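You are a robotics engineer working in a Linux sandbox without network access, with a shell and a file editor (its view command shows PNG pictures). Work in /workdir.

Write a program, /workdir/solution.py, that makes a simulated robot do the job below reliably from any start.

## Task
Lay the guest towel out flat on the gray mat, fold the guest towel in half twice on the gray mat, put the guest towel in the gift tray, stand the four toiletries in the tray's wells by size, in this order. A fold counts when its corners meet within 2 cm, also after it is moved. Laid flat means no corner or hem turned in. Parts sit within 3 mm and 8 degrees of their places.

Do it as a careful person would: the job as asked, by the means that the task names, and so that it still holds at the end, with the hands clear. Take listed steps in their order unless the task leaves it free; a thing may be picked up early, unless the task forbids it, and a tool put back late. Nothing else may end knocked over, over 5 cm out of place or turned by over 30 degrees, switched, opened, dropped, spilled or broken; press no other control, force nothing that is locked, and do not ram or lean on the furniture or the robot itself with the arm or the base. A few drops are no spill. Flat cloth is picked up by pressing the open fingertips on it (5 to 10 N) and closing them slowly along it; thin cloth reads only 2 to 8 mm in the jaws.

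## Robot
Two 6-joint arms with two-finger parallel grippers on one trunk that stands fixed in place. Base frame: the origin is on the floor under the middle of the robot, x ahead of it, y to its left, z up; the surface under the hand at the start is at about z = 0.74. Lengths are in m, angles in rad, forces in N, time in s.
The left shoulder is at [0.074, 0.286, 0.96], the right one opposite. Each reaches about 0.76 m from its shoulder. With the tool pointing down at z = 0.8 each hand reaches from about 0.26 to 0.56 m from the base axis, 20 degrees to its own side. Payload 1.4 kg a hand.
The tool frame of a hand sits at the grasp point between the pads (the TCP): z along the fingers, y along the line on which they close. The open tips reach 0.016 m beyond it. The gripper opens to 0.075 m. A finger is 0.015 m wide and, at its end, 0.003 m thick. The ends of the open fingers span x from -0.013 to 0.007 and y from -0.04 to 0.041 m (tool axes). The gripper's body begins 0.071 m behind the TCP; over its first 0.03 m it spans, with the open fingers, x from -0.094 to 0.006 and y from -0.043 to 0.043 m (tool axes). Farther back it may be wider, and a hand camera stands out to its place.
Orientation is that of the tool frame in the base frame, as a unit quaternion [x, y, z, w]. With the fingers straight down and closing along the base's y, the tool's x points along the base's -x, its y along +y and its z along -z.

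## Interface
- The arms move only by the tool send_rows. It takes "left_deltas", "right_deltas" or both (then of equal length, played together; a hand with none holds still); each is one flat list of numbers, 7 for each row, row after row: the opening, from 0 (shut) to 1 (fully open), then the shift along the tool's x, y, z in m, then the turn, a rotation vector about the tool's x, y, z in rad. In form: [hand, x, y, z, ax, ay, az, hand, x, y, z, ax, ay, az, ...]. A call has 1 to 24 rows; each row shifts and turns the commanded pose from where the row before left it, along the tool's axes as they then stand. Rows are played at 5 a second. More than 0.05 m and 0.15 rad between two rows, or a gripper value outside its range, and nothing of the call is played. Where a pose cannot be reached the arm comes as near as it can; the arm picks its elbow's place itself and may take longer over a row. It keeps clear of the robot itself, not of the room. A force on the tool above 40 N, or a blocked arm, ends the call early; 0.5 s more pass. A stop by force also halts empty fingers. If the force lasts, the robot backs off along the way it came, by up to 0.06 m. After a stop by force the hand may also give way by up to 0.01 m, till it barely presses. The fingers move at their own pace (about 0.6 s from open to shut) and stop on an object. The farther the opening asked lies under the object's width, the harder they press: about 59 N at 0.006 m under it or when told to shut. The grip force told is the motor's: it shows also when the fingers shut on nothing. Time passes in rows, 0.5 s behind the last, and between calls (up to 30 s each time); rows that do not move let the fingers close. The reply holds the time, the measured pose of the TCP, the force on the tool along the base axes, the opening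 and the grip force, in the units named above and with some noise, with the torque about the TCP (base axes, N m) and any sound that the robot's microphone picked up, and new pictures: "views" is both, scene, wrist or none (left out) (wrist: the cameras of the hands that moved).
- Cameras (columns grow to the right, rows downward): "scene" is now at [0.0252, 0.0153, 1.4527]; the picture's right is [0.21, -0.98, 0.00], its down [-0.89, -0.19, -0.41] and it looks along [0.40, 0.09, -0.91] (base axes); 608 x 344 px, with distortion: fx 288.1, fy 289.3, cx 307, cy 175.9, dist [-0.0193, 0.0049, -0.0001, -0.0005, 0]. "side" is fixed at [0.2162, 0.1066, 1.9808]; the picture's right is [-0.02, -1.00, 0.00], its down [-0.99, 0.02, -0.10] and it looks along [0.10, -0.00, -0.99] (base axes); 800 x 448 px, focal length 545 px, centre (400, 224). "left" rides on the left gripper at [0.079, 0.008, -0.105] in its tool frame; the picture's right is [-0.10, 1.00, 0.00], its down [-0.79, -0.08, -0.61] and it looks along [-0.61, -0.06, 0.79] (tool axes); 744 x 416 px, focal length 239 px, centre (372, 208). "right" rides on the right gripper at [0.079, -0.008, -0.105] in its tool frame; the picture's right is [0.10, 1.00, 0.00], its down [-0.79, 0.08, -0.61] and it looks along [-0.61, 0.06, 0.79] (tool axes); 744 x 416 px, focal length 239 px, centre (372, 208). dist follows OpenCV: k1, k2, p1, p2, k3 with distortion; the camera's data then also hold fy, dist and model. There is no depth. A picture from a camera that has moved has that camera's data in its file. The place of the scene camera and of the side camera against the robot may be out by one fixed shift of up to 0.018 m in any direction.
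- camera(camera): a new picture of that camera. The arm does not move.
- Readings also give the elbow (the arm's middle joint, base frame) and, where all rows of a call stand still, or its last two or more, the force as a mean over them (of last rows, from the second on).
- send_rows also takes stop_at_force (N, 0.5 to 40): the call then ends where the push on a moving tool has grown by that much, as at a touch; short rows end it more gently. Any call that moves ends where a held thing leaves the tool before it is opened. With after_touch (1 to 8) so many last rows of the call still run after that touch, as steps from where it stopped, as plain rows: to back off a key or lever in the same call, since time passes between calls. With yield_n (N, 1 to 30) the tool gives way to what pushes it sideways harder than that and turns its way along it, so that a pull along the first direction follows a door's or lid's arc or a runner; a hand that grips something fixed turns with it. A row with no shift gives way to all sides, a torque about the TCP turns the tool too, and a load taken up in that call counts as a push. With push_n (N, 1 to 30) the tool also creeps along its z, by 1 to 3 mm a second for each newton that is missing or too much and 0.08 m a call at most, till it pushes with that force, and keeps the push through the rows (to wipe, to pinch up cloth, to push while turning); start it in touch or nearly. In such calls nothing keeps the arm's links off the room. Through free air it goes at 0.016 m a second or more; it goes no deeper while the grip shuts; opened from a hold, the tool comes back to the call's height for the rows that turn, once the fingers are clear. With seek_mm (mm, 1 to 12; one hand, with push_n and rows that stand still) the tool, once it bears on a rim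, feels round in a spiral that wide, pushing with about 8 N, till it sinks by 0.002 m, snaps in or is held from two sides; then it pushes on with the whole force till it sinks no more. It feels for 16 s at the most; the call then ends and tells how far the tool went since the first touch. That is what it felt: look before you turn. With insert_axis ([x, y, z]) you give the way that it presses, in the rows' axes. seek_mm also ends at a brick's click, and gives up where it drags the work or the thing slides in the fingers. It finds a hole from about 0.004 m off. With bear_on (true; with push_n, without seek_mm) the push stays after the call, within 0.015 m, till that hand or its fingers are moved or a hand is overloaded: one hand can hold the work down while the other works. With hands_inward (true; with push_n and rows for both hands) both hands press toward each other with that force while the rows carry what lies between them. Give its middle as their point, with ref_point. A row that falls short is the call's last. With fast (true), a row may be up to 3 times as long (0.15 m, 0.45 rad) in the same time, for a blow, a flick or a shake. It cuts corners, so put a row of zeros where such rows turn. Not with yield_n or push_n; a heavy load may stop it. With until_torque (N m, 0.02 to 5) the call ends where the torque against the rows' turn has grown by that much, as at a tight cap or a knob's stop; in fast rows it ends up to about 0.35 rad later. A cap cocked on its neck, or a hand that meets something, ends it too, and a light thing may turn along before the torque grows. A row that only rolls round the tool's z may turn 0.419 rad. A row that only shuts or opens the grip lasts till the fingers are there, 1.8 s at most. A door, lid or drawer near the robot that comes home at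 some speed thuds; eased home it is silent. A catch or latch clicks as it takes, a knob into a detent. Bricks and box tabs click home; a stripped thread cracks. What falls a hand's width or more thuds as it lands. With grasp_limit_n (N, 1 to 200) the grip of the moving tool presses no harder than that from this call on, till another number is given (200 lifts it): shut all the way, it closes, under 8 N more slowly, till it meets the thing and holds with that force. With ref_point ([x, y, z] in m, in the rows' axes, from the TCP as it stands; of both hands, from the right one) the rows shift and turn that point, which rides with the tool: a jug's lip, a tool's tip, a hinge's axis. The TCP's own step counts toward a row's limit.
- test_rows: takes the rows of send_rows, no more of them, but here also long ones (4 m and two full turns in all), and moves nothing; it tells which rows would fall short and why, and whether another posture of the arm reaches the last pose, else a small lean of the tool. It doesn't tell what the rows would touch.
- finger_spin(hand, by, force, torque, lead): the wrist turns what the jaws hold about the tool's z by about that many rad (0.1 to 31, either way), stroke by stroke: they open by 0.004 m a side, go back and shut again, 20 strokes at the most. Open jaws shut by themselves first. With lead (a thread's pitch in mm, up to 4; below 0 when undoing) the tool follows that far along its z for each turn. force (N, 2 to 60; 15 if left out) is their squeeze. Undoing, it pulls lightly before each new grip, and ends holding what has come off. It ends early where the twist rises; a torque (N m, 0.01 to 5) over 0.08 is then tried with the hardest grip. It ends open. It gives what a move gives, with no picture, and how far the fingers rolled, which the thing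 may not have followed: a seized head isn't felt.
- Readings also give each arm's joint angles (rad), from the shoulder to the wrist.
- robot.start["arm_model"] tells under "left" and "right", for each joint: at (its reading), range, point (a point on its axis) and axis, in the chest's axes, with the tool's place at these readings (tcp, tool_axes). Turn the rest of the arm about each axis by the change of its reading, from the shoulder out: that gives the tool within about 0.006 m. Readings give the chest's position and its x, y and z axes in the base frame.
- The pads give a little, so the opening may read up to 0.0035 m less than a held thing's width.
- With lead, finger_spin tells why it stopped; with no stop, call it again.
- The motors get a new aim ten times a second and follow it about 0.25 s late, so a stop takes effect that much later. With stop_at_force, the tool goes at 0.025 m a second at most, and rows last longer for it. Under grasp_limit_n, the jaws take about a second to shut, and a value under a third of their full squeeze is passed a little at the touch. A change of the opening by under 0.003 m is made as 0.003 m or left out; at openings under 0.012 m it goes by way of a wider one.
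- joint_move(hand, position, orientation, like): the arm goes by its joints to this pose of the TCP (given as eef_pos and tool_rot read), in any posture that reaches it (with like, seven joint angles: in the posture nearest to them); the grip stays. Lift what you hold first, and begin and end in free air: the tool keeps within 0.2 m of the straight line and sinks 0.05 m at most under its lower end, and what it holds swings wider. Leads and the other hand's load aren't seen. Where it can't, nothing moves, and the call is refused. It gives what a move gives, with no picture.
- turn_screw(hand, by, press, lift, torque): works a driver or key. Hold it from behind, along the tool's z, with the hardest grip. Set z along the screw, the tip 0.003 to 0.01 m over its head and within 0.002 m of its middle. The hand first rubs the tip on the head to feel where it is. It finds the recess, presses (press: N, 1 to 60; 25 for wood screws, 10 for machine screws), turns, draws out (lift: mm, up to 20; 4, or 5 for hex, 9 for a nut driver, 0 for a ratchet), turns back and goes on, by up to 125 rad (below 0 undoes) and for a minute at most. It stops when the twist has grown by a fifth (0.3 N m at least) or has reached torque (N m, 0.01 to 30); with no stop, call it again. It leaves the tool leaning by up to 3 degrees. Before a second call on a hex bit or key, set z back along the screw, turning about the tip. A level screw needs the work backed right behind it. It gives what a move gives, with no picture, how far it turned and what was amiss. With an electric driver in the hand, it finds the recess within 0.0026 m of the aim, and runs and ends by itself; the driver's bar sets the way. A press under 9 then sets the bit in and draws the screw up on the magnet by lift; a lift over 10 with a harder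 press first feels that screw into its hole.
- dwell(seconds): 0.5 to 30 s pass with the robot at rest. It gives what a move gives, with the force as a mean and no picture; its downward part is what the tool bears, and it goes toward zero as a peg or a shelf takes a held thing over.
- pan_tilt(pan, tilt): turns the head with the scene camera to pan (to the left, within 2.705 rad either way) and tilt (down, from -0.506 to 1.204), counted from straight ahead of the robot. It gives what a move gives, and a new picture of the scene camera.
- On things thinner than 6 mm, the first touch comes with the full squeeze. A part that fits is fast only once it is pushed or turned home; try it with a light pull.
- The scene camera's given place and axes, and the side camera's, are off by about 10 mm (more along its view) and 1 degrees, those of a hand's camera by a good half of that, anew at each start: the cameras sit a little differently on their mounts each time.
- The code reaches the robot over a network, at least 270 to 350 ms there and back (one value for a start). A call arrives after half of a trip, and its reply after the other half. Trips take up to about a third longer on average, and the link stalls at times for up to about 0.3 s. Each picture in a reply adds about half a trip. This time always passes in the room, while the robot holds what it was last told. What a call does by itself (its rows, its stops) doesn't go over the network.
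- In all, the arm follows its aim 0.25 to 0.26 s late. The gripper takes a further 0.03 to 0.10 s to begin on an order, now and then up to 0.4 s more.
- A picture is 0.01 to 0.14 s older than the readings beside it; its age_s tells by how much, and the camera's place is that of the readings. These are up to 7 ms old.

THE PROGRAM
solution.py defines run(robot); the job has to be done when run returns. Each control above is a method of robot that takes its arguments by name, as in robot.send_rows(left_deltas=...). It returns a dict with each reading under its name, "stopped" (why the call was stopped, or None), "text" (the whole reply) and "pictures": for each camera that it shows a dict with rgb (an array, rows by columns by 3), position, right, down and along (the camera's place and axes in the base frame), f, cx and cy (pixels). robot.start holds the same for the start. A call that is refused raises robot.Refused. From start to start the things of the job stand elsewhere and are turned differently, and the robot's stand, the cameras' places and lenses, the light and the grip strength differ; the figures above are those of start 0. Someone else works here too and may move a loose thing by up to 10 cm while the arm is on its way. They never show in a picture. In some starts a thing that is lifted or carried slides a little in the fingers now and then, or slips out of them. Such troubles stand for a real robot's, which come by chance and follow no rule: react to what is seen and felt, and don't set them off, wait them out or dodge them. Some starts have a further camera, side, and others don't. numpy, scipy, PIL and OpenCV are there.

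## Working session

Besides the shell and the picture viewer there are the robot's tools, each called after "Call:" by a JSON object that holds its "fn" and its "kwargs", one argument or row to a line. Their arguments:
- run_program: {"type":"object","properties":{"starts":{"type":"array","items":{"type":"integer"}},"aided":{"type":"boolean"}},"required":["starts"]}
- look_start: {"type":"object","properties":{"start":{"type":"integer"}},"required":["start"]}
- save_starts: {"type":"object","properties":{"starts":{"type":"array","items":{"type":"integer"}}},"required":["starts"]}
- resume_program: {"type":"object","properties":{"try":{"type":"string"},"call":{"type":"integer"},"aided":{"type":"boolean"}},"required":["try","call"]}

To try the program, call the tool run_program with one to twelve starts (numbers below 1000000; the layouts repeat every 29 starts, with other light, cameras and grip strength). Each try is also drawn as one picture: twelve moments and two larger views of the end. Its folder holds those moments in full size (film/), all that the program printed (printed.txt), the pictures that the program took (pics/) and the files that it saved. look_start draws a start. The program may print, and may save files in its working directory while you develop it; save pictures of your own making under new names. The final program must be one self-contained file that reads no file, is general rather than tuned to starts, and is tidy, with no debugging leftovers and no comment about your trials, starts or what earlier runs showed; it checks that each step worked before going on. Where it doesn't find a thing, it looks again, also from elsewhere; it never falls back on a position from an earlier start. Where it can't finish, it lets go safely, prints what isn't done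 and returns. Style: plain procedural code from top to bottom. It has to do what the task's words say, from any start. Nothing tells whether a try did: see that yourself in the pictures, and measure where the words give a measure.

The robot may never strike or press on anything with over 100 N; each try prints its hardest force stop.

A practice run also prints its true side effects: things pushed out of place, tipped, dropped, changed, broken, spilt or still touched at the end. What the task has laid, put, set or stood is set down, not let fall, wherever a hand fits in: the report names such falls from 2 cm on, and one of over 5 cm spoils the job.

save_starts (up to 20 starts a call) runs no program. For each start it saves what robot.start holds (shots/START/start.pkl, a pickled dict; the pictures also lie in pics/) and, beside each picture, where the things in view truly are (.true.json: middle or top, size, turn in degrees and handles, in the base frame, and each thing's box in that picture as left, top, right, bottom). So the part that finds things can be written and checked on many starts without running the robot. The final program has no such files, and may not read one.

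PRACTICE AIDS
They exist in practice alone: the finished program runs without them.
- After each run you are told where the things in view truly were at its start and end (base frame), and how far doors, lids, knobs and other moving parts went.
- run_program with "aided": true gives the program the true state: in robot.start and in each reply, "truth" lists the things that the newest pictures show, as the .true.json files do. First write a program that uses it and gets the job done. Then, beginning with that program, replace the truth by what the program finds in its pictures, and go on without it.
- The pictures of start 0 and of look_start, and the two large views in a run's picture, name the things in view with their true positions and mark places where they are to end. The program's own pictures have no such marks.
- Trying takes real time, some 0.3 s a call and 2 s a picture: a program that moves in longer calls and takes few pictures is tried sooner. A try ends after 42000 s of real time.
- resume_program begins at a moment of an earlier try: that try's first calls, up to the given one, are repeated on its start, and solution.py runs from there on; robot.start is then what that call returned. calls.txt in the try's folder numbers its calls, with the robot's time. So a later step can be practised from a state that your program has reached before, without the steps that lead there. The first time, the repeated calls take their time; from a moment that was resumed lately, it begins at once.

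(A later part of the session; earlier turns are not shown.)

```bash
cd /workdir; cat tools/all1.py; python3 tools/all1.py 025 026 | cut -c1-220; cat tools/ev.py; cat tmp/tilts.py
```

```text
import sys,numpy as np
from ev import events,runs,span
for r in sys.argv[1:]:
  for d in runs(r):
    E=events(d); tags=[e[0] for e in E]
    if 'fold1' not in tags: continue
    c=E[tags.index('fold1')][1]; y=np.argsort(c[:,1]); R=y[:2][np.argsort(c[y[:2],2])]; L=y[2:][np.argsort(c[y[2:],2])]
    al=c[L[0],:2]-c[R[0],:2]; al/=np.linalg.norm(al); M=np.array([[al[1],-al[0]],al]).T
    s='%s %5s '%(r,d.split('start')[-1])+'ABCD'[L[0]]+'ABCD'[L[1]]+' '+' '.join('%s(%+.1f %+.1f %.1f)'%(h,*((c[u]-c[lo])[:2]@M),c[u,2]-c[lo,2]) for h,(lo,u) in (('L',L),('R',R)))
    if 'fold2' in tags:
        k=tags.index('fold2'); j=max(i for i in range(k) if tags[i].startswith(('fold1','mend1'))); 
        if tags[j]!='fold1': c=E[j][1]; s+=' mended '+' '.join('%s(%+.1f %+.1f)'%(h,*((c[u]-c[lo])[:2]@M)) for h,(lo,u) in (('L',L),('R',R)))
        c=E[k][1]; o=[L[0],L[1],R[1],R[0]]; s+=' | '+' '.join('(%+.1f %+.1f)'%tuple((c[i]-c[o[0]])[:2]@M) for i in o[1:])+' %.1f'%span(c)
    print(s)
025   747 AB L(+0.5 +0.0 0.8) R(+0.7 +0.6 0.6) | (+0.5 +0.0) (+0.3 +0.7) (+0.8 -2.2) 2.9
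025   841 AB L(-1.8 -0.1 1.4) R(-0.6 +0.5 0.7) | (-1.5 +0.1) (+0.1 +0.0) (+1.5 -2.3) 3.9
025   999 AB L(+0.1 -0.3 0.7) R(+0.1 -0.0 0.6) | (+0.1 -0.2) (-0.4 +0.6) (+0.1 -1.4) 2.1
025  1035 CD L(-0.5 +0.8 0.4) R(+1.8 +1.1 0.6) | (-0.4 +0.8) (+0.6 +1.4) (-1.4 +1.3) 2.0
026  1047 AB L(-0.9 +0.9 1.1) R(+0.7 +1.3 0.5)
026  1108 AB L(-1.3 +0.4 1.0) R(+0.9 +1.4 0.8)
026  1175 AB L(-0.9 +1.1 0.4) R(+1.6 +1.0 0.2) mended L(-0.9 +1.1) R(+1.6 +1.0) | (-0.9 +0.7) (+0.2 +0.5) (+0.6 -1.8) 2.9
026  1201 DC L(-2.8 +0.5 0.3) R(-1.3 +1.5 1.0)
026  1226 AB L(-1.6 +0.6 0.5) R(+0.9 +0.8 0.4)
026  1265 AB L(-1.0 -0.4 1.8) R(+0.7 +1.2 1.0) mended L(-1.0 +0.7) R(+0.7 +1.2) | (-1.0 +0.2) (-0.3 +0.2) (+0.9 -2.0) 2.8
026  1329 CD L(-0.7 +1.3 0.3) R(+1.7 +1.7 0.6) | (-1.0 +1.1) (+0.6 +1.7) (-1.3 +0.7) 2.1
026  1359 AB L(-0.6 +0.6 0.8) R(+0.7 +0.5 0.7) | (-0.5 +0.3) (+0.2 +0.5) (+0.6 -2.0) 2.5
026  1391 AB L(-1.4 +0.8 0.8) R(+0.2 +1.3 1.2) mended L(-0.9 +1.1) R(+0.7 +1.1) | (-1.0 +1.1) (+0.4 +0.7) (+0.5 -1.8) 3.3
# per-start event table: fold 1 (top - bottom per side), then the 4-corner stack after each step
import sys,re,glob,os,numpy as np
np.set_printoptions(precision=1,suppress=True,linewidth=200)
def events(d):
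    out=[]; n=0
    for l in open(d+'/log.txt'):
        if l.startswith('  #'): n=int(l.split()[0][1:]); continue
        m=re.match(r'\[(\d+)\] ([\w ]+?) TOWEL (\[\[.*\]\]) open ([\d.]+) top ([\d.]+)',l)
        if m: out.append((m.group(2),np.array(eval(m.group(3)))*100,n,int(m.group(1)),float(m.group(5))))
        elif ' FLAT' in l or ' MISS' in l or '] op ' in l or '] far ' in l: out.append((l.split(' ',1)[1].strip(),None,n,0,0))
    return out
def runs(k): return sorted(glob.glob(f'/workdir/runs/{k}_start*'),key=lambda s:int(s.split('start')[-1]))
def span(c,k=2): return np.linalg.norm((c[:,None]-c)[...,:k],axis=-1).max()
if __name__=='__main__':
  for d in runs(sys.argv[1]):
    E=events(d); tags=[e[0] for e in E]
    if 'fold1' not in tags: continue
    c=E[tags.index('fold1')][1]; y=np.argsort(c[:,1]); R=y[:2][np.argsort(c[y[:2],2])]; L=y[2:][np.argsort(c[y[2:],2])]
    print(d.split('start')[-1],open(d+'/log.txt').readline()[4:90].strip())
    if sys.argv[2]=='1':
        F=E[tags.index('FLAT'):tags.index('fold1')+1]; hov=[e[1] for e in F if e[0]=='hover'][-1]
        for h,(lo,u) in (('right',R),('left',L)):
            ws=[e[0].split()[-3:] for e in F if e[0].startswith('far '+h)]
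            print('  ',h[0],'W/F',' '.join('%s/%.1f'%(w[0] if w[0]=='None' else '%.1f'%(float(w[0])*100),float(w[2])*100) for w in ws),'drag(%+.1f %+.1f)'%tuple([e[1] for e in F if e[0]=='pinned'][0][lo,:2]-hov[lo,:2]),' '.join('%s(%+.1f %+.1f %.1f)'%(e[0][:4],*(e[1][u]-e[1][lo])) for e in F if e[0] in('opened','lifted','patted')))
    else:
        order=[L[0],L[1],R[1],R[0]]; op=''
        for t,c,n,ts,top in E[tags.index('fold1')+1:]:
            if c is None: op=t; continue
            if t.split()[0] not in sys.argv[2].split(','): continue
            r=c[order]-[*c[:,:2].mean(0),74.13]
            print('   %-12s'%t,' '.join('(%+.1f %+.1f %.1f)'%(q[1],q[0],q[2]) for q in r),'span %.1f at %.1f %.1f top %.1f #%d'%(span(c),*c[:,:2].mean(0),top*100-74.13,n))
import sys,numpy as np,pickle
sys.path[:0]=['/workdir','/workdir/tools']
import viz,solution as S
S.log=lambda *a:None
class R: pass
for n in range(29):
    r=R(); r.start=pickle.load(open(f'/workdir/shots/{n}/start.pkl','rb')); r.known=viz.truth(n); S.begin(r); S.truth_solids.__globals__['state']['mat']=np.array([*r.known['gray mat_top']['top'][:2],0.]); S.truth_solids()
    place=S.state['place']=S.work_place(); half=np.array([.098,.068]); out=[]
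    for h in S.HANDS:
        for lie in S.state['tray'][2]+np.array([.5,-.5])*np.pi:
            pose=np.append(S.from_frame(S.COMPARTMENT,S.state['tray']),lie); best=None
            for side in(1,-1):
                e=S.landing(S.from_frame([half[0],0.015],pose),S.ray(lie+np.pi),side,0.05,4,S.FLOOR,0.1); c=S.fit_turn(h,e)
                if best is None or c<best[0]: best=c,side,e['turn']
            out.append('%s %5.2f s%+d t%+.2f l%.2f'%(h[0],min(best[0],99),best[1],best[2][1],best[2][2]))
    edge=S.from_frame([0.085,-S.LONG/2],place); g=[min(S.fit_turn(h,S.clamp(edge,S.ray(np.pi/2),s,0.05,4,0.1)) for s in(1,-1)) for h in S.HANDS]
    print('%2d'%n,edge.round(2),'grip %.2f %5.2f |'%tuple(g),' | '.join(out))
```

```bash
cd /workdir; cat src/c_see.py | sed -n 1,229p; cat tools/fake.py
```

```text
# ---------------------------------------------------------------- cameras

LIGHT, WARM, TRAY = range(3)
FINGER = np.array([[0.007, 0, 0.016], [-0.007, 0, 0.016], [0.007, 0.003, 0.016], [-0.007, 0.003, 0.016],
                   [0.003, 0.009, -0.007], [0.014, 0, -0.066], [0.01, 0.024, -0.066],
                   [-0.06, 0, -0.058], [-0.05, 0.024, -0.066]])
NEAR_TIP = np.array([0.007, 0.0, 0.015])


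def picture(name, reply=None):
    """A picture with its camera's data, as the robot tells them."""
    reply = reply or state["reply"]
    shown = reply["pictures"][name]
    view = dict(name=name, rgb=shown["rgb"], dist=shown.get("dist"),
                f=np.array([shown["f"], shown.get("fy", shown["f"])]), c=np.array([shown["cx"], shown["cy"]]) - 0.5)
    p, R = np.array(shown["position"], float), np.column_stack([shown["right"], shown["down"], shown["along"]])
    if name in HANDS:
        tool_p, tool_R = view["reading"] = reading(name, reply)
        view.update(lines=joint_lines(name, tool_p, tool_R), jaw=reply[name + "_grip_width"])
        p, R = tool_R.T @ (p - tool_p), tool_R.T @ R
    view["told"] = p, R
    return placed(view)


def placed(view, error=None):
    """The picture with its camera put where it really is."""
    name, (p, R) = view["name"], view["told"]
    if name not in HANDS:
        error = state["head"] if error is None else error
        return {**view, "p": p + error[3:], "R": turn(error[:3]) @ R}
    error = state["error"][name] if error is None else error
    tool_p, tool_R = true_pose(name, *view["reading"], error, view["lines"])
    askew = turn(error[10:])
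    p = NEAR_TIP + askew @ (p + state["mount"][name] - NEAR_TIP)
    return {**view, "p": tool_p + tool_R @ p, "R": tool_R @ askew @ R, "tool": (tool_p, tool_R)}


def nudged(view, change):
    """The picture with its camera, and its hand, turned about the camera and shifted."""
    askew = turn(change[:3])
    moved = {**view, "p": view["p"] + change[3:], "R": askew @ view["R"]}
    if "tool" in view:
        moved["tool"] = moved["p"] + askew @ (view["tool"][0] - view["p"]), askew @ view["tool"][1]
    return moved


def look(name):
    """A new picture, with its colours worked out."""
    state["reply"] = {**state["reply"], **state["robot"].camera(camera=name)}
    return seen(name)


def seen(name, reply=None):
    return with_colours(picture(name, reply))


def distort(view, xy):
    if view["dist"] is None:
        return xy
    k1, k2, p1, p2, k3 = view["dist"]
    x, y = xy[..., 0], xy[..., 1]
    r = np.minimum(x * x + y * y, 4.0)
    gain = 1 + r * (k1 + r * (k2 + r * k3))
    return np.stack([x * gain + 2 * p1 * x * y + p2 * (r + 2 * x * x),
                     y * gain + 2 * p2 * x * y + p1 * (r + 2 * y * y)], -1)


def project(view, points):
    local = (np.asarray(points) - view["p"]) @ view["R"]
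    return distort(view, local[..., :2] / np.maximum(local[..., 2:], 1e-3)) * view["f"] + view["c"]


def rays(view, pixels):
    shown = (np.asarray(pixels, float) - view["c"]) / view["f"]
    xy = shown
    for _ in range(4):
        xy = xy + shown - distort(view, xy)
    return np.concatenate([xy, np.ones_like(xy[..., :1])], -1) @ view["R"].T


def on_level(view, pixels, z):
    d = rays(view, pixels)
    return view["p"] + d * (z - view["p"][2]) / np.minimum(d[..., 2:], -1e-3)


def sample(image, pixels, outside=0.0):
    """The image's values at these pixels (any leading shape)."""
    return ndimage.map_coordinates(image, [pixels[..., 1], pixels[..., 0]], output=np.float32, order=1, cval=outside)


def covered(view, points):
    """The pixels that the hull of these points covers."""
    mask = np.zeros(view["rgb"].shape[:2], np.uint8)
    pixels = np.round(np.clip(project(view, points), -5000, 5000)).astype(np.int32)
    cv2.fillConvexPoly(mask, cv2.convexHull(pixels.reshape(-1, 2)), 1)
    return mask > 0


def grown(mask, pixels):
    disc = cv2.getStructuringElement(cv2.MORPH_ELLIPSE, (2 * abs(pixels) + 1,) * 2)
    return (cv2.dilate if pixels > 0 else cv2.erode)(mask.astype(np.uint8), disc) > 0


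def finger_points(jaw, side):
    return (FINGER + [0, jaw / 2, 0]) * [1, side, 1]


def ramp(value, low, high):
    return np.clip((value - low) / (high - low), 0, 1)


def with_colours(view):
    """Add lightness, red and yellow tint (zero on the mat), and what the camera's own hand hides."""
    level = np.log(cv2.GaussianBlur(view["rgb"].astype(np.float32), (0, 0), 0.7) + 6)
    light, red, yellow = level.mean(2), level[..., 0] - level[..., 1], level[..., 1] - level[..., 2]
    gray = (np.hypot(red, yellow) < 0.17) & (light >= np.median(light))
    guess = (np.median(red[gray]), np.median(yellow[gray])) if gray.any() else (0.0, 0.0)
    cast = state["cast"].get(view["name"], guess)
    red, yellow = red - cast[0], yellow - cast[1]
    hidden = np.zeros(light.shape, bool)
    if view["name"] in HANDS:
        p, R = view["tool"]
        body = np.array([[0.006, y, z] for y in (-0.05, 0.05) for z in (-0.058, -0.11)])
        for part in (finger_points(view["jaw"], 1), finger_points(view["jaw"], -1), body):
            hidden |= covered(view, p + part @ R.T)
        hidden = grown(hidden, 4)
    brown = ramp(red, 0.06, 0.16) * ramp(1.1 * red - yellow, -0.02, 0.06) * ramp(yellow, -0.02, 0.04)
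    maps = [light, 1.5 * np.clip(yellow, 0, 0.6), cv2.GaussianBlur(brown, (0, 0), 0.7)]
    return {**view, "light": light, "red": red, "yellow": yellow, "cast": cast, "hidden": hidden, "maps": maps}


def fingertip_pixels(rgb):
    value = cv2.GaussianBlur(rgb.astype(np.float32), (0, 0), 0.7).max(2)
    tips = []
    for x0, x1 in ((255, 365), (380, 490)):
        part = value[130:260, x0:x1]
        dark, light = np.percentile(part, [8, 80])
        labels, _ = ndimage.label(part < dark + min(0.45 * (light - dark), 35))
        foot = labels[-1][labels[-1] > 0]
        if not len(foot):
            return None
        ys, xs = np.nonzero(labels == np.bincount(foot).argmax())
        if ys.min() < 4:
            return None
        x = xs[ys <= ys.min() + 2].mean()
        line = ys.min() + np.linspace(-4, 4, 81)
        column = ndimage.map_coordinates(part, [line, np.full(81, x)], order=1)
        tips.append((x + x0, line[np.argmax(column < (column[0] + column[-1]) / 2)] + 130))
    return np.array(tips)


def mount_error(view):
    """How far a hand camera sits off its told place, as the open fingertips show it, or None."""
    pixels = fingertip_pixels(view["rgb"])
    if pixels is None:
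        return None
    p, R = view["told"]
    d = rays({**view, "R": R}, pixels)
    span = np.array([0.0, view["jaw"] + 0.0032, 0.0])
    depth = np.linalg.lstsq(np.column_stack([-d[0], d[1]]), span, rcond=None)[0]
    error = NEAR_TIP - p - depth @ d / 2
    return error if length(depth[1] * d[1] - depth[0] * d[0] - span) < 0.002 and length(error) < 0.035 else None


# ---------------------------------------------------------------- fitting outlines

def edge(points, tangents, falling, channel, shown=True):
    """Points of an outline; the picture's channel falls across it toward `falling`."""
    rows = np.zeros((len(points), 11))
    rows[:, :3], rows[:, 3:6], rows[:, 6:9], rows[:, 9], rows[:, 10] = points, tangents, falling, channel, shown
    return rows


def straight_edge(a, b, falling, channel, shown=True, count=24):
    return edge(a + np.outer(np.linspace(0.03, 0.97, count), b - a), unit(b - a), falling, channel, shown)


def find_edges(view, rows, window):
    """Look across an outline for the picture's edges: pixels, normals, offsets, trust and whether in view."""
    pixels = project(view, rows[:, :3])
    normals = unit(left_of(project(view, rows[:, :3] + 1e-3 * rows[:, 3:6]) - pixels))
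    normals *= np.sign(((project(view, rows[:, :3] + 1e-3 * rows[:, 6:9]) - pixels) * normals).sum(1))[:, None]
    along = np.arange(-window - 3, window + 3.1, 0.5)
    track = pixels[:, None] + normals[:, None] * along[:, None]
    blocked = sample(view["hidden"], track, 1.0) > 0
    profile = np.zeros(blocked.shape, np.float32)
    for channel in np.unique(rows[:, 9]).astype(int):
        profile[rows[:, 9] == channel] = sample(view["maps"][channel], track[rows[:, 9] == channel])
    blur = 1.5 + window / 8
    fall = -2.5 * blur * ndimage.gaussian_filter1d(profile, blur, axis=1, order=1)
    fall[ndimage.maximum_filter1d(blocked, int(5 * blur), axis=1)] = 0
    score = np.minimum(fall, 0.5 + 0.1 * fall) * np.exp(-0.7 * (along / window) ** 2)
    score[(fall < np.roll(fall, 1, 1)) | (fall < np.roll(fall, -1, 1))] = -1
    best = np.argmax(score[:, 4:-4], 1) + 4
    before, peak, after = (fall[np.arange(len(rows)), best + k] for k in (-1, 0, 1))
    offsets = along[best] + np.clip(0.25 * (before - after) / np.minimum(before - 2 * peak + after, -1e-6), -1, 1)
    in_view = rows[:, 10] * ~blocked[:, len(along) // 2] * ((rows[:, :3] - view["p"]) @ view["R"][:, 2] > 0.03)
    return pixels, normals, offsets, ramp(peak, 0.08, 0.3) * in_view, in_view


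def fit_outlines(sights, x, spread, windows, centre=None):
    """Fit parameters to pictures. A sight is (outline, indices it depends on); outline(x) gives (view, edge rows).

    Returns the parameters, and for each sight how many points are in view and how many lie on an edge."""
    x = np.array(x, float)
    centre = x.copy() if centre is None else centre
    for window in windows:
        slopes, offsets, trust, counts = [], [], [], []
        for outline, used in sights:
            view, rows = outline(x)
            pixels, normals, offset, weight, in_view = find_edges(view, rows, window)
            slope = np.zeros((len(rows), len(x)))
            for k in used:
                near_view, near_rows = outline(x + 1e-5 * (np.arange(len(x)) == k))
                slope[:, k] = ((project(near_view, near_rows[:, :3]) - pixels) * normals).sum(1) / 1e-5
            slopes.append(slope * (weight > 0)[:, None])
            offsets.append(offset)
            trust.append(weight)
            counts.append((in_view.sum(), (weight * (np.abs(offset) < 1.5)).sum()))
        J, offset, weight = np.vstack(slopes), np.concatenate(offsets), np.concatenate(trust)
        prior = np.diag((max(window / 2, 1.5) / np.asarray(spread)) ** 2)
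        change = np.zeros(len(x))
        for scale in (1.0, 0.6, 0.4, 0.3):
            w = weight / (1 + ((offset - J @ change) / (scale * window)) ** 2) ** 2
            change = np.linalg.solve(J.T @ (J * w[:, None]) + prior, J.T @ (w * offset) - prior @ (x - centre))
        x += change
    return x, np.array(counts)

# offline smoke test: flat-shaded pictures, perfect arms, towel follows a script
import sys,pickle,numpy as np,os,json,importlib.util,cv2,copy,time
sys.path.insert(0,'/workdir/tools')
import viz
from scipy.spatial.transform import Rotation as Rot
class Fake:
    class Refused(Exception): pass
    def __init__(s,n,mod):
        s.start=pickle.load(open(f'/workdir/shots/{n%29}/start.pkl','rb')); s.m=mod; s.T=viz.truth(n)
        s.start['truth']=list(s.T.values()); s.r=dict(s.start); s.k=0; s.mount={}; s.releases=0; s.held=False; s.shut=False
        for h in('left','right'):
            p,R=s.pose(s.start,h); q=s.start['pictures'][h]; s.mount[h]=R.T@(np.array(q['position'])-p),R.T@np.column_stack([q['right'],q['down'],q['along']])
        s.head=dict(s.start['pictures']['scene']); s.mat=np.array(s.T['gray mat_top']['top'][:2])
    def pose(s,r,h): return np.array(r[h+'_eef_pos']),Rot.from_quat(r[h+'_tool_rot']).as_matrix()
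    def towel(s):
        k=s.releases-1; m=s.m; f=lambda P:m.from_frame(np.array(P),m.state['place'])
        if k<0:
            e=pickle.load(open('/workdir/tmp/rims.pkl','rb'))[0]; o=s.mat-[0.371,0.19]; return e[4][:,:2]+o,e[2][::3]+o
        if k==0: P=f([[0.06,0.15],[0.06,-0.18],[0.3,-0.06],[0.31,0.15]]); return P[[3,0,1,2]],P
        if k==1 and s.held and s.r['left_eef_pos'][2]>0.79 and s.r['right_eef_pos'][2]>0.79 and s.r['left_grip_width']<0.01 and s.r['right_grip_width']<0.01: P=f([[0.02,0.188],[0.02,-0.188],[0.155,-0.188],[0.155,0.188]])
        elif k==1: P=f([[0,0.188],[0,-0.188],[0.258,-0.188],[0.258,0.188]])
        elif k==2: P=f([[0.02,0.188],[0.02,-0.188],[0.15,-0.188],[0.15,0.188]])
        else: P=f([[0.025,0.188],[0.025,0.005],[0.155,0.005],[0.155,0.188]])
        return P,P
    def render(s,name,r):
        q=dict(s.head if name=='scene' else s.start['pictures'][name])
        if name!='scene':
            p,R=s.pose(r,name); cp,cR=s.mount[name]; A=R@cR; q.update(position=p+R@cp,right=A[:,0],down=A[:,1],along=A[:,2])
        q={k:(np.array(v) if isinstance(v,list) else v) for k,v in q.items()}
        if q.get('dist') is None: q.pop('dist',None)
        im=np.zeros_like(q['rgb']); im[:]=(200,155,105)
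        def poly(P,col):
            P=np.concatenate([np.linspace(a,b,20) for a,b in zip(P,np.roll(P,-1,0))]); uv=viz.proj(q,P)-0.5; uv=np.clip(uv[np.isfinite(uv).all(1)],-9000,9000)
            if len(uv)>2: cv2.fillPoly(im,[np.round(uv*16).astype(np.int32)],col,cv2.LINE_AA,4)
        poly(viz.rect(s.mat,[0.4,0.9],0,0.7413)[::30],(150,150,150))
        b=s.T['black prep board']; poly(viz.rect(b['centre'],b['size'],b['yaw'],0.75)[::30],(70,70,72))
        b=s.T['gift tray']; poly(viz.rect(b['centre'],b['size'],b['yaw'],0.774)[::30],(105,80,70))
        P=s.towel()[1]; poly(np.c_[P,np.full(len(P),0.745)],(160,135,200))
        if name!='scene':
            for side in(1,-1):
                uv=viz.proj(q,p+s.m.finger_points(r[name+'_grip_width']+0.002,side)@R.T)-0.5; cv2.fillConvexPoly(im,cv2.convexHull(np.round(uv).astype(np.int32)),(35,35,35))
        q['rgb']=im; return q
    def done(s,r,cams):
        r['pictures']={c:s.render(c,r) for c in cams}; t=copy.deepcopy(s.start['truth'])
        for x in t:
            if x['name']=='guest towel': x['own_corners']=np.c_[s.towel()[0],np.full(4,0.743)].tolist(); x['lies_open']=1.0 if s.releases==2 else 0.4
        r['truth']=t; s.r=r; return r
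    def pan_tilt(s,pan,tilt):
        a=np.array([np.cos(pan)*np.cos(tilt),np.sin(pan)*np.cos(tilt),-np.sin(tilt)]); r=np.array([np.sin(pan),-np.cos(pan),0])
        s.head.update(along=a,right=r,down=np.cross(a,r)); return s.done(dict(s.r),['scene'])
    def camera(s,camera): return s.done(dict(s.r),[camera])
    def send_rows(s,**k):
        r=dict(s.r); lim=3 if k.get('fast') else 1; s.k+=1; hs=[h for h in('left','right') if h+'_deltas' in k]; r['stopped']=None; r['text']=''
        for h in hs:
            p,R=s.pose(r,h)
            rows=np.array(k[h+'_deltas']).reshape(-1,7); assert 1<=len(rows)<=24
            bad=9;room=9
            for row in rows:
                assert np.linalg.norm(row[1:4])<=0.05*lim+1e-9 and np.linalg.norm(row[4:])<=0.15*lim+1e-9
                p=p+R@row[1:4];R=R@Rot.from_rotvec(row[4:]).as_matrix()
                bad=min(bad,s.m.reach_margin(h,p,R)); room=min(room,s.m.clearance(p+s.m.hand_points(h,row[0]*0.075)@R.T).min())
            if bad<0 or room<0: print('  call',s.k,h,'margin',round(float(bad),3),'room',round(float(room),3),p.round(3),s.m.joint_angles(h,p,R)[0].round(1))
            if 'push_n' in k: p=p+R[:,2]*(0.7445-p[2]-0.016*R[2,2])/R[2,2]; s.held=True
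            r[h+'_eef_pos']=p.tolist();r[h+'_tool_rot']=Rot.from_matrix(R).as_quat().tolist();r[h+'_grip_width']=max(0.005,row[0]*0.075)
        if s.held and 'push_n' not in k and row[0]>0.1 and all(r[h+'_grip_width']>0.01 for h in('left','right')) and s.shut: s.held=False; s.releases+=1
        s.shut=any(r[h+'_grip_width']<0.01 for h in('left','right'))
        r['time_s']+=len(rows)*0.2+0.9
        return s.done(r,{'wrist':hs,'scene':['scene'],'both':hs+['scene']}.get(k.get('views'),[]))
for n in map(int,sys.argv[1:]):
    d=f'/workdir/tmp/fake_start{n}'; os.system(f'rm -rf {d}; mkdir -p {d}/pics'); os.chdir(d); t0=time.time()
    sp=importlib.util.spec_from_file_location('sol','/workdir/solution.py');m=importlib.util.module_from_spec(sp);sp.loader.exec_module(m)
    f=Fake(n,m); m.run(f); print(n,'ok sim',round(f.r['time_s']),'calls',f.k,'real',round(time.time()-t0)); sys.stdout.flush(); os.system('grep -E "${PAT:-MISS}" log.txt | grep -v TOWEL | grep -v "^  #" | head -20')
```

```bash
cd /workdir/tools; python3 ev.py 026 fold2,after,nipped,over4 | cut -c1-170; python3 ev.py 025 fold2,after,nipped,over4,carried | cut -c1-170; grep -h "] op " ../runs/026*/log.txt ../runs/025*/log.txt
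```

```text
1047 {'glide': 0.016, 'inset': 0.011, 'brush2': 0.04, 'from2': 0.03, 'depth2': 0.035, 'slop
1108 {'glide': 0.016, 'inset': 0.011, 'brush2': 0.04, 'from2': 0.03, 'depth2': 0.035, 'slop
1175 {'glide': 0.016, 'inset': 0.02, 'brush2': 0.04, 'from2': 0.03, 'depth2': 0.035, 'slope
   fold2        (+0.2 +0.0 0.2) (+1.0 -0.8 0.7) (+0.7 +0.4 1.3) (-1.7 +0.4 2.4) span 2.9 at 50.2 64.6 top 4.7 #137
   after mend1  (+0.8 -0.7 0.2) (+1.3 -1.8 0.8) (-1.2 +0.1 0.7) (-0.8 +2.6 2.5) span 4.9 at 46.0 66.3 top 4.0 #170
   nipped       (+1.0 -0.6 0.2) (+1.7 -1.6 0.8) (-1.0 -0.2 0.7) (-1.6 +2.4 2.8) span 5.2 at 47.8 65.4 top 4.1 #178
   over4        (+2.2 -2.6 3.8) (-2.1 -0.7 5.9) (-1.9 +1.1 7.9) (+1.7 +2.3 11.1) span 5.5 at 55.7 14.5 top 18.9 #181
   after tray hem (+8.2 -0.8 3.9) (-0.6 -2.6 1.7) (-3.2 -0.2 1.7) (-4.5 +3.6 1.7) span 13.3 at 53.9 8.2 top 7.1 #187
1201 {'glide': 0.016, 'inset': 0.011, 'brush2': None, 'from2': 0.03, 'depth2': 0.035, 'slop
1226 {'glide': 0.016, 'inset': 0.011, 'brush2': 0.04, 'from2': 0.03, 'depth2': 0.035, 'slop
1265 {'glide': 0.016, 'inset': 0.02, 'brush2': None, 'from2': 0.03, 'depth2': 0.035, 'slope
   fold2        (+0.3 +0.2 0.2) (+0.8 -0.7 0.8) (+0.6 -0.0 1.3) (-1.8 +0.6 2.5) span 2.8 at 51.5 71.2 top 4.3 #140
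   after mend1  (+0.2 -0.1 0.2) (+0.7 -1.2 0.8) (+0.5 +0.0 1.4) (-1.3 +1.2 2.9) span 3.1 at 51.3 74.1 top 3.6 #163
   nipped       (+0.2 -0.2 0.2) (+0.2 -1.4 1.4) (+0.5 +0.0 1.9) (-1.1 +1.5 3.2) span 3.2 at 50.6 73.0 top 4.0 #171
   over4        (-0.8 +1.5 4.2) (+0.9 -1.9 18.3) (+0.9 -0.4 18.4) (-1.1 +1.0 19.1) span 3.8 at 61.3 -5.9 top 23.1 #175
   after tray end (-9.4 +2.7 2.2) (+3.5 -2.4 1.7) (+3.4 -0.9 1.7) (+2.5 +0.5 2.6) span 14.0 at 59.9 8.3 top 5.6 #181
1329 {'glide': 0.016, 'inset': 0.011, 'brush2': None, 'from2': 0.03, 'depth2': 0.035, 'slop
   fold2        (-0.9 +0.4 0.4) (+0.2 -0.6 0.6) (+0.8 +1.0 1.1) (-0.2 -0.9 3.4) span 2.1 at 39.5 66.0 top 3.9 #161
   after mend1  (-0.9 +0.4 0.2) (+0.3 -0.7 0.3) (+0.4 -0.6 0.9) (+0.2 +0.8 4.0) span 1.6 at 39.1 67.1 top 4.0 #176
   nipped       (-0.8 +0.2 0.1) (-1.2 -1.3 0.7) (+1.2 +1.2 3.0) (+1.0 -0.1 4.3) span 3.5 at 39.9 66.2 top 4.3 #183
   over4        (-2.4 -0.5 3.2) (+2.2 -0.0 18.8) (-0.5 +0.6 19.5) (+0.5 -0.0 21.9) span 4.6 at 34.0 2.7 top 22.9 #186
   after tray end (-2.8 -12.9 3.3) (+1.8 +3.0 1.7) (-0.0 +4.6 1.9) (+0.9 +5.2 2.9) span 18.5 at 47.2 3.0 top 6.1 #192
1359 {'glide': 0.016, 'inset': 0.02, 'brush2': 0.04, 'from2': 0.03, 'depth2': 0.035, 'slope
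   fold2        (+0.3 -0.0 0.2) (+0.6 -0.5 0.8) (+0.8 +0.2 1.5) (-1.7 +0.5 2.7) span 2.5 at 43.5 63.2 top 4.9 #116
   after mend1  (+0.0 +0.1 0.2) (+0.5 -0.4 0.8) (+0.7 +0.3 1.5) (-1.1 +0.0 2.7) span 1.8 at 44.8 64.0 top 3.7 #131
   after mend1  (+0.1 -0.1 0.2) (+0.5 -0.6 0.8) (+0.5 +0.0 1.4) (-1.0 +0.6 1.7) span 1.9 at 46.1 66.2 top 3.5 #147
   nipped       (-0.2 -0.1 0.9) (-0.8 -0.5 1.3) (+0.2 -0.6 2.9) (+0.7 +1.1 3.4) span 2.2 at 45.5 64.8 top 4.8 #155
   over4        (+0.6 -0.6 17.5) (-0.1 -1.1 17.3) (-0.2 +0.0 18.8) (-0.4 +1.7 18.1) span 2.8 at 42.3 46.3 top 22.7 #157
   after end    (+0.4 -0.4 0.2) (-0.9 -0.2 0.8) (+0.5 +0.0 1.6) (+0.0 +0.5 1.6) span 1.4 at 44.7 65.1 top 4.1 #163
   nipped       (-0.2 +0.0 0.2) (-0.6 -0.8 1.7) (+0.9 +0.2 2.9) (-0.0 +0.6 4.3) span 1.8 at 44.5 63.8 top 4.5 #171
   over4        (+0.1 -1.4 12.5) (+1.0 +0.0 14.1) (-0.8 +0.9 14.6) (-0.3 +0.5 16.3) span 2.5 at 56.7 1.2 top 16.6 #175
   after tray hem (+0.7 +0.5 1.7) (+0.7 -0.2 2.4) (-0.8 +0.9 2.5) (-0.5 -1.2 2.9) span 2.1 at 47.5 -3.6 top 7.3 #181
1391 {'glide': 0.016, 'inset': 0.011, 'brush2': None, 'from2': 0.03, 'depth2': 0.035, 'slop
   fold2        (+0.0 +0.0 0.2) (+1.1 -1.0 0.8) (+0.7 +0.4 1.3) (-1.8 +0.5 1.7) span 3.3 at 53.7 67.7 top 4.0 #148
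   after mend1  (+0.1 +0.2 0.2) (+0.6 -0.6 1.0) (+0.9 -0.5 1.6) (-1.7 +0.8 1.5) span 2.9 at 53.6 67.5 top 4.3 #162
747 {'glide': 0.006, 'from2': 0.04, 'depth2': 0.035, 'depth3': 0.055, 'drag': 0.03}
   fold2        (+0.4 -0.4 0.2) (+0.4 +0.1 0.8) (+1.1 -0.1 1.5) (-1.8 +0.4 3.1) span 2.9 at 42.6 49.7 top 4.3 #133
   nipped       (+0.3 -0.4 0.2) (+0.4 +0.1 0.8) (+1.1 -0.1 1.5) (-1.9 +0.4 3.1) span 3.0 at 42.6 49.4 top 4.5 #141
   over4        (+3.4 -2.0 1.7) (-0.4 -0.3 5.4) (-1.3 +0.7 8.0) (-1.6 +1.5 12.7) span 6.1 at 62.5 -13.1 top 22.4 #144
   after tray   (+2.5 +1.5 1.7) (+1.2 +1.6 2.2) (-1.4 +0.5 2.1) (-2.2 -3.5 3.6) span 6.9 at 58.0 -11.8 top 6.8 #153
   after all    (+2.5 +1.5 1.7) (+1.2 +1.6 2.2) (-1.4 +0.5 2.1) (-2.2 -3.5 3.6) span 6.9 at 58.0 -11.8 top 6.8 #188
841 {'glide': 0.015, 'from2': 0.03, 'depth2': 0.035, 'depth3': 0.055, 'drag': 0.03}
   fold2        (+0.5 +0.0 0.3) (+0.8 -1.5 1.0) (+0.5 +0.1 0.9) (-1.9 +1.3 1.1) span 3.9 at 46.5 49.1 top 3.6 #120
   nipped       (+0.6 +0.0 0.2) (+0.9 -1.5 0.8) (+0.8 +0.0 0.9) (-2.4 +1.5 0.9) span 4.5 at 46.6 48.6 top 4.3 #128
   over4        (+1.0 -2.7 4.5) (+0.1 +1.0 6.2) (+0.2 +0.8 7.5) (-1.3 +1.0 11.7) span 4.3 at 52.0 -16.2 top 23.0 #131
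   after tray   (-0.2 +0.7 3.4) (+1.0 +1.1 3.2) (+0.6 +0.4 3.5) (-1.4 -2.4 4.0) span 4.2 at 45.8 -15.9 top 5.1 #140
   after all    (-0.2 +0.7 3.4) (+1.0 +1.1 3.2) (+0.6 +0.4 3.5) (-1.4 -2.4 4.0) span 4.2 at 45.8 -15.9 top 5.1 #174
999 {'glide': 0.006, 'from2': 0.03, 'depth2': 0.035, 'depth3': 0.045, 'drag': 0.01}
   fold2        (+0.3 +0.0 0.2) (+0.1 +0.1 1.0) (+0.8 -0.5 1.8) (-1.1 +0.3 2.6) span 2.1 at 42.8 52.0 top 4.0 #113
   nipped       (+0.3 +0.0 0.2) (+0.1 +0.1 1.0) (+0.7 -0.5 1.7) (-1.2 +0.4 2.6) span 2.1 at 43.1 51.1 top 3.9 #121
   over4        (+1.4 -1.9 1.7) (+1.1 -0.9 3.9) (-0.4 +1.2 6.1) (-2.0 +1.7 10.2) span 5.0 at 51.1 -10.2 top 22.6 #124
   after tray   (+0.5 +0.7 1.8) (+0.8 +0.5 2.4) (+0.0 +0.7 3.1) (-1.5 -1.9 3.7) span 3.3 at 47.9 -8.9 top 5.3 #133
   after all    (+0.5 +0.7 1.8) (+0.8 +0.5 2.4) (+0.0 +0.7 3.1) (-1.5 -1.9 3.7) span 3.3 at 47.9 -8.9 top 5.3 #175
1035 {'glide': 0.015, 'from2': 0.03, 'depth2': 0.035, 'depth3': 0.045, 'drag': 0.03}
   fold2        (-0.9 +0.2 0.2) (-0.1 -0.1 0.6) (+0.4 +1.0 1.3) (+0.6 -1.0 2.4) span 2.0 at 49.1 53.8 top 4.0 #147
   nipped       (-0.9 +0.1 0.2) (-0.0 -0.1 0.6) (+0.4 +1.0 1.3) (+0.6 -1.0 2.3) span 2.0 at 49.0 53.7 top 4.2 #155
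   over4        (+2.0 -3.8 2.1) (+0.2 -1.2 3.6) (-1.6 +2.3 3.7) (-0.5 +2.8 5.3) span 7.1 at 62.0 -8.7 top 20.2 #158
   after tray   (+0.8 -0.7 1.7) (+0.2 +0.9 1.7) (-0.8 +0.5 2.7) (-0.1 -0.6 3.7) span 2.0 at 55.4 -8.4 top 6.4 #167
   after all    (+0.8 -0.8 1.7) (+0.2 +0.8 1.7) (-0.8 +0.5 2.7) (-0.1 -0.5 3.7) span 2.0 at 55.5 -8.4 top 6.4 #193
[419] op ('hem', 0.0, 0.045, 1)
[398] op ('end', 0.01, 0.05, -1)
[446] op ('end', 0.025, 0.05, -1)
[360] op ('end', 0.025, 0.05, -1)
[402] op ('hem', 0.035, 0.045, 1)
[396] op ('end', 0.01, 0.05, -1)
```

```bash
cd /workdir; for d in runs/019_start* runs/018_start*; do echo "$d $(head -1 $d/log.txt | cut -c1-150)"; grep -vE '^  #' $d/log.txt | grep -E "fold1|fold2|after|carried|tray" | grep TOWEL | sed -E 's/open.*//' | cut -c1-170; done 2>/dev/null | head -70
```

```text
runs/019_start111 [0] {'wide': 0.045, 'depth1': 0.05, 'glide': 0.012, 'from2': 0.05, 'from3': 0.05, 'depth2': 0.052, 'high2': 0.06, 'cant': 0.6, 'short2': 0.0, 'carry':
[236] fold1 TOWEL [[0.407, 0.24, 0.743], [0.427, 0.259, 0.757], [0.397, 0.632, 0.757], [0.406, 0.617, 0.747]] 
[274] fold2 TOWEL [[0.383, 0.655, 0.758], [0.398, 0.677, 0.751], [0.412, 0.657, 0.751], [0.421, 0.642, 0.743]] 
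runs/019_start118 [0] {'wide': 0.045, 'depth1': 0.043, 'glide': 0.0, 'from2': 0.06, 'from3': 0.05, 'depth2': 0.052, 'high2': 0.06, 'cant': 0.6, 'short2': 0.0, 'carry': 
[200] fold1 TOWEL [[0.389, 0.526, 0.744], [0.388, 0.52, 0.759], [0.428, 0.151, 0.75], [0.425, 0.15, 0.743]] 
[237] fold2 TOWEL [[0.376, 0.419, 0.744], [0.383, 0.422, 0.754], [0.412, 0.383, 0.743], [0.398, 0.401, 0.746]] 
runs/019_start149 [0] {'wide': 0.045, 'depth1': 0.05, 'glide': 0.0, 'from2': 0.045, 'from3': 0.05, 'depth2': 0.052, 'high2': 0.06, 'cant': 0.6, 'short2': 0.0, 'carry': 
[202] fold1 TOWEL [[0.405, 0.558, 0.746], [0.402, 0.553, 0.763], [0.423, 0.187, 0.76], [0.422, 0.183, 0.743]] 
[240] fold2 TOWEL [[0.393, 0.455, 0.748], [0.393, 0.431, 0.771], [0.414, 0.41, 0.743], [0.385, 0.444, 0.744]] 
runs/019_start191 [0] {'wide': 0.045, 'depth1': 0.043, 'glide': 0.012, 'from2': 0.05, 'from3': 0.05, 'depth2': 0.052, 'high2': 0.06, 'cant': 0.6, 'short2': 0.0, 'carry'
[166] fold1 TOWEL [[0.464, 0.479, 0.743], [0.461, 0.487, 0.748], [0.465, 0.12, 0.744], [0.439, 0.104, 0.743]] 
[204] fold2 TOWEL [[0.474, 0.469, 0.743], [0.473, 0.478, 0.747], [0.469, 0.486, 0.757], [0.444, 0.474, 0.776]] 
runs/019_start209 [0] {'wide': 0.045, 'depth1': 0.05, 'glide': 0.0, 'from2': 0.06, 'from3': 0.05, 'depth2': 0.052, 'high2': 0.06, 'cant': 0.6, 'short2': 0.0, 'carry': (
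[205] fold1 TOWEL [[0.46, 0.486, 0.743], [0.465, 0.483, 0.755], [0.43, 0.11, 0.759], [0.441, 0.122, 0.743]] 
[243] fold2 TOWEL [[0.46, 0.376, 0.748], [0.464, 0.374, 0.76], [0.485, 0.318, 0.743], [0.459, 0.367, 0.743]] 
runs/019_start241 [0] {'wide': 0.045, 'depth1': 0.043, 'glide': 0.0, 'from2': 0.045, 'from3': 0.05, 'depth2': 0.052, 'high2': 0.06, 'cant': 0.6, 'short2': 0.0, 'carry':
runs/019_start275 [0] {'wide': 0.045, 'depth1': 0.05, 'glide': 0.012, 'from2': 0.05, 'from3': 0.05, 'depth2': 0.052, 'high2': 0.06, 'cant': 0.6, 'short2': 0.0, 'carry':
[197] fold1 TOWEL [[0.425, 0.557, 0.744], [0.4, 0.562, 0.759], [0.403, 0.187, 0.757], [0.412, 0.19, 0.743]] 
[234] fold2 TOWEL [[0.44, 0.569, 0.744], [0.421, 0.573, 0.75], [0.417, 0.58, 0.755], [0.427, 0.558, 0.764]] 
runs/019_start309 [0] {'wide': 0.045, 'depth1': 0.043, 'glide': 0.0, 'from2': 0.06, 'from3': 0.05, 'depth2': 0.052, 'high2': 0.06, 'cant': 0.6, 'short2': 0.0, 'carry': 
[194] fold1 TOWEL [[0.461, 0.517, 0.744], [0.427, 0.516, 0.776], [0.462, 0.156, 0.749], [0.452, 0.152, 0.743]] 
[231] fold2 TOWEL [[0.418, 0.417, 0.749], [0.403, 0.42, 0.759], [0.447, 0.397, 0.743], [0.41, 0.443, 0.743]] 
runs/019_start341 [0] {'wide': 0.045, 'depth1': 0.05, 'glide': 0.0, 'from2': 0.045, 'from3': 0.05, 'depth2': 0.052, 'high2': 0.06, 'cant': 0.6, 'short2': 0.0, 'carry': 
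[234] fold1 TOWEL [[0.436, 0.471, 0.744], [0.433, 0.47, 0.756], [0.417, 0.103, 0.764], [0.411, 0.104, 0.743]] 
[273] fold2 TOWEL [[0.41, 0.371, 0.748], [0.411, 0.377, 0.756], [0.436, 0.336, 0.743], [0.41, 0.362, 0.744]] 
runs/019_start369 [0] {'wide': 0.045, 'depth1': 0.043, 'glide': 0.012, 'from2': 0.05, 'from3': 0.05, 'depth2': 0.052, 'high2': 0.06, 'cant': 0.6, 'short2': 0.0, 'carry'
[253] fold1 TOWEL [[0.459, 0.589, 0.743], [0.374, 0.597, 0.759], [0.382, 0.225, 0.756], [0.445, 0.219, 0.743]] 
[291] fold2 TOWEL [[0.455, 0.629, 0.743], [0.364, 0.63, 0.761], [0.4, 0.605, 0.76], [0.46, 0.58, 0.751]] 
runs/019_start41 [0] {'wide': 0.045, 'depth1': 0.05, 'glide': 0.0, 'from2': 0.06, 'from3': 0.05, 'depth2': 0.052, 'high2': 0.06, 'cant': 0.6, 'short2': 0.0, 'carry': (
runs/019_start86 [0] {'wide': 0.045, 'depth1': 0.043, 'glide': 0.0, 'from2': 0.045, 'from3': 0.05, 'depth2': 0.052, 'high2': 0.06, 'cant': 0.6, 'short2': 0.0, 'carry':
[187] fold1 TOWEL [[0.434, 0.229, 0.743], [0.422, 0.228, 0.754], [0.415, 0.592, 0.75], [0.415, 0.602, 0.744]] 
[224] fold2 TOWEL [[0.402, 0.493, 0.743], [0.391, 0.476, 0.743], [0.42, 0.48, 0.754], [0.401, 0.499, 0.748]] 
runs/018_start108 [0] {'mode': 3, 'far': 0.04, 'height': 0.1, 'glide': 0.012, 'from2': 0.035, 'from3': 0.06, 'depth2': 0.035, 'depth3': 0.045, 'high2': 0.06, 'cant': 0.
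runs/018_start121 [0] {'mode': 0, 'far': 0.08, 'height': 0.1, 'glide': 0.012, 'from2': 0.05, 'from3': 0.04, 'depth2': 0.035, 'depth3': 0.045, 'high2': 0.06, 'cant': 0.8
[258] fold1 TOWEL [[0.44, 0.558, 0.743], [0.437, 0.562, 0.757], [0.414, 0.194, 0.753], [0.404, 0.182, 0.743]] 
runs/018_start173 [0] {'mode': 1, 'far': 0.08, 'height': 0.1, 'glide': 0.012, 'from2': 0.065, 'from3': 0.04, 'depth2': 0.035, 'depth3': 0.045, 'high2': 0.06, 'cant': 0.
[195] fold1 TOWEL [[0.46, 0.279, 0.747], [0.428, 0.247, 0.743], [0.405, 0.622, 0.744], [0.396, 0.636, 0.755]] 
[234] fold2 TOWEL [[0.403, 0.67, 0.747], [0.371, 0.651, 0.79], [0.414, 0.646, 0.744], [0.405, 0.659, 0.745]] 
runs/018_start176 [0] {'mode': 2, 'far': 0.08, 'height': 0.1, 'glide': 0.012, 'from2': 0.035, 'from3': 0.06, 'depth2': 0.035, 'depth3': 0.045, 'high2': 0.11, 'cant': 0.
[205] fold1 TOWEL [[0.406, 0.524, 0.743], [0.41, 0.526, 0.76], [0.427, 0.159, 0.75], [0.405, 0.147, 0.743]] 
[242] fold2 TOWEL [[0.421, 0.519, 0.743], [0.428, 0.522, 0.752], [0.421, 0.537, 0.753], [0.399, 0.529, 0.776]] 
runs/018_start22 [0] {'mode': 0, 'far': 0.04, 'height': 0.1, 'glide': 0.012, 'from2': 0.035, 'from3': 0.04, 'depth2': 0.035, 'depth3': 0.045, 'high2': 0.06, 'cant': 0.
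[200] fold1 TOWEL [[0.455, 0.483, 0.743], [0.461, 0.485, 0.755], [0.433, 0.12, 0.758], [0.422, 0.106, 0.743]] 
[238] fold2 TOWEL [[0.464, 0.483, 0.743], [0.469, 0.487, 0.756], [0.46, 0.498, 0.755], [0.455, 0.479, 0.763]] 
runs/018_start220 [0] {'mode': 3, 'far': 0.08, 'height': 0.1, 'glide': 0.012, 'from2': 0.05, 'from3': 0.06, 'depth2': 0.035, 'depth3': 0.045, 'high2': 0.11, 'cant': 0.5
runs/018_start240 [0] {'mode': 0, 'far': 0.12, 'height': 0.1, 'glide': 0.012, 'from2': 0.065, 'from3': 0.04, 'depth2': 0.035, 'depth3': 0.045, 'high2': 0.11, 'cant': 0.
runs/018_start273 [0] {'mode': 1, 'far': 0.12, 'height': 0.1, 'glide': 0.012, 'from2': 0.035, 'from3': 0.04, 'depth2': 0.035, 'depth3': 0.045, 'high2': 0.11, 'cant': 0.
runs/018_start294 [0] {'mode': 2, 'far': 0.12, 'height': 0.1, 'glide': 0.012, 'from2': 0.05, 'from3': 0.06, 'depth2': 0.035, 'depth3': 0.045, 'high2': 0.11, 'cant': 0.8
[259] fold1 TOWEL [[0.447, 0.571, 0.743], [0.438, 0.571, 0.756], [0.442, 0.201, 0.756], [0.453, 0.197, 0.743]] 
runs/018_start339 [0] {'mode': 3, 'far': 0.12, 'height': 0.1, 'glide': 0.012, 'from2': 0.065, 'from3': 0.06, 'depth2': 0.035, 'depth3': 0.045, 'high2': 0.11, 'cant': 0.
[202] fold1 TOWEL [[0.468, 0.498, 0.743], [0.455, 0.504, 0.761], [0.465, 0.139, 0.755], [0.441, 0.124, 0.743]] 
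[238] fold2 TOWEL [[0.49, 0.5, 0.743], [0.481, 0.509, 0.757], [0.469, 0.523, 0.756], [0.455, 0.505, 0.77]] 
runs/018_start53 [0] {'mode': 1, 'far': 0.04, 'height': 0.1, 'glide': 0.012, 'from2': 0.05, 'from3': 0.04, 'depth2': 0.035, 'depth3': 0.045, 'high2': 0.06, 'cant': 0.5
runs/018_start71 [0] {'mode': 2, 'far': 0.04, 'height': 0.1, 'glide': 0.012, 'from2': 0.065, 'from3': 0.06, 'depth2': 0.035, 'depth3': 0.045, 'high2': 0.06, 'cant': 0.
[210] fold1 TOWEL [[0.424, 0.517, 0.743], [0.419, 0.522, 0.754], [0.443, 0.161, 0.75], [0.434, 0.149, 0.743]] 
[248] fold2 TOWEL [[0.43, 0.524, 0.743], [0.426, 0.528, 0.754], [0.416, 0.551, 0.748], [0.411, 0.542, 0.765]] 
```

```bash
cd /workdir; cat tools/sub.py tools/build.sh; cat src/e_tray.py | sed -n 1,40p; grep -n "def ground" -A8 src/j_things.py; sed -n 1,147p src/d_survey.py | grep -nE "^def |^[A-Z_, ]+ =" 
```

```text
def sub(f,a,b):
    s=open(f).read(); assert s.count(a)==1,(f,a,s.count(a)); open(f,'w').write(s.replace(a,b))
#!/bin/bash
cd /workdir; cat $(for n in "$@"; do echo src/$n.py; done) > solution.py; python -m py_compile solution.py && wc -l solution.py

# ---------------------------------------------------------------- the tray

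TRAY_HALF = np.array([0.127, 0.12])
BOARD_HALF = np.array([0.165, 0.135])
WALL, BOARD_TOP, FLOOR, STRIP_TOP, RIM = 0.005, 0.75, 0.7565, 0.769, 0.774
STRIP, WELL_LINE, COMPARTMENT = 0.0507, 0.0862, np.array([-0.036, 0.0])
WELLS = {"pot": (0.0818, 0.026), "vial": (0.0199, 0.0153), "tube": (-0.0381, 0.0193), "balm": (-0.092, 0.0113)}


def tray_edges(pose, seen_from):
    """The tray's outline; its frame's x runs from the towel's compartment to the wells."""
    local = in_frame(seen_from, pose)
    count = 24 if seen_from[2] > 1.2 else 48
    rows = []
    for n in np.array([[1.0, 0, 0], [-1, 0, 0], [0, 1, 0], [0, -1, 0]]):
        t = at(left_of(n), 0.0)
        out, half = np.abs(n[:2]) @ TRAY_HALF, np.abs(t[:2]) @ TRAY_HALF
        beyond = local @ n[:2] - out
        a, b = n * out - t * half, n * out + t * half
        z = BOARD_TOP + 0.001 if beyond > 0 else RIM
        rows.append(straight_edge(at(a, z), at(b, z), n, TRAY, beyond < 0.03 or count > 24, count))
        rows.append(straight_edge(at(a, RIM), at(b, RIM), n, LIGHT, beyond > 0.012, count))
        a, b = n * (out - WALL) - t * (half - WALL), n * (out - WALL) + t * (half - WALL)
        a[0], b[0] = min(a[0], STRIP), min(b[0], STRIP)
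        shown, top = local @ n[:2] < a @ n - 0.03, STRIP_TOP if n[0] > 0 else RIM
        rows.append(straight_edge(at(a, top), at(b, top), -n, LIGHT, shown))
        rows.append(straight_edge(at(a, FLOOR), at(b, FLOOR), n, LIGHT, shown))
    for along, radius in WELLS.values():
        centre = np.array([WELL_LINE, along])
        n = at(ray(heading(centre - local) + np.linspace(-1.1, 1.1, 14)), 0.0)
        slant = length(centre - local) / (seen_from[2] - RIM)
        rows.append(edge(at(centre, STRIP_TOP) + n * radius, at(left_of(n), 0.0), -n, LIGHT, slant > 0.2))
        rows.append(edge(at(centre, FLOOR) + n * radius, at(left_of(n), 0.0), n, LIGHT, 0.2 < slant < 80 * radius)[3:-3])
    rows = np.vstack(rows)
    rows[:, :9] = (rows[:, :9].reshape(-1, 3) @ turn(UP * pose[2]).T).reshape(-1, 9)
    rows[:, :2] += pose[:2]
    return rows


79:def ground(xy):
80-    """The height of what a toiletry would rest on at this place."""
81-    return max([MAT_TOP] + [top for name, (pose, half, _, top) in state["solids"].items()
82-                            if name not in TOILETRIES and box_distance(in_frame(xy, pose), half) < 0])
83-
84-
85-def thing_pixels(view, name, foot, axes):
86-    """The pixels that show a toiletry's body, and those that show its cap."""
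87-    radius, _, top_radius, neck, height = TOILETRIES[name][:5]
4:MAT, MAT_TOP = np.array([0.2, 0.45]), 0.7413
5:PARK = {"left": (np.array([0.09, 0.55, 0.98]), tool_axes(1.4)), "right": (np.array([0.26, -0.48, 0.98]), tool_axes(-0.4))}
6:TOUR = {"left": [(0.40, 0.30, 0.98, 0.0, 0.45), (0.33, 0.10, 0.94, -1.6, 0.0), (0.25, 0.50, 0.92, -0.6, 0.0),
10:ARM_SPREAD = np.array([0.012, 0.012, 0.012, 0.06, 0.05, 0.06, 0.03, 0.004, 0.007, 0.005, 0.01, 0.01, 0.01])
11:PLAY = np.array([0.005] * 3 + [0.001] * 3)
12:HEAD_SPREAD = np.array([0.015] * 3 + [0.015] * 3)
15:def plan_grid(cell, low=(0.0, -0.6), high=(0.9, 1.0)):
19:def in_frame(points, pose):
25:def from_frame(points, pose):
30:def box_distance(local, half):
35:def best_match(layers, grid, pattern, size, angles):
50:def share(mask):
54:def find_mat(view):
65:def rectangle_edges(pose, half, z, channel, inward, count=24):
71:def calibrate(views, mat):
125:def survey():
```

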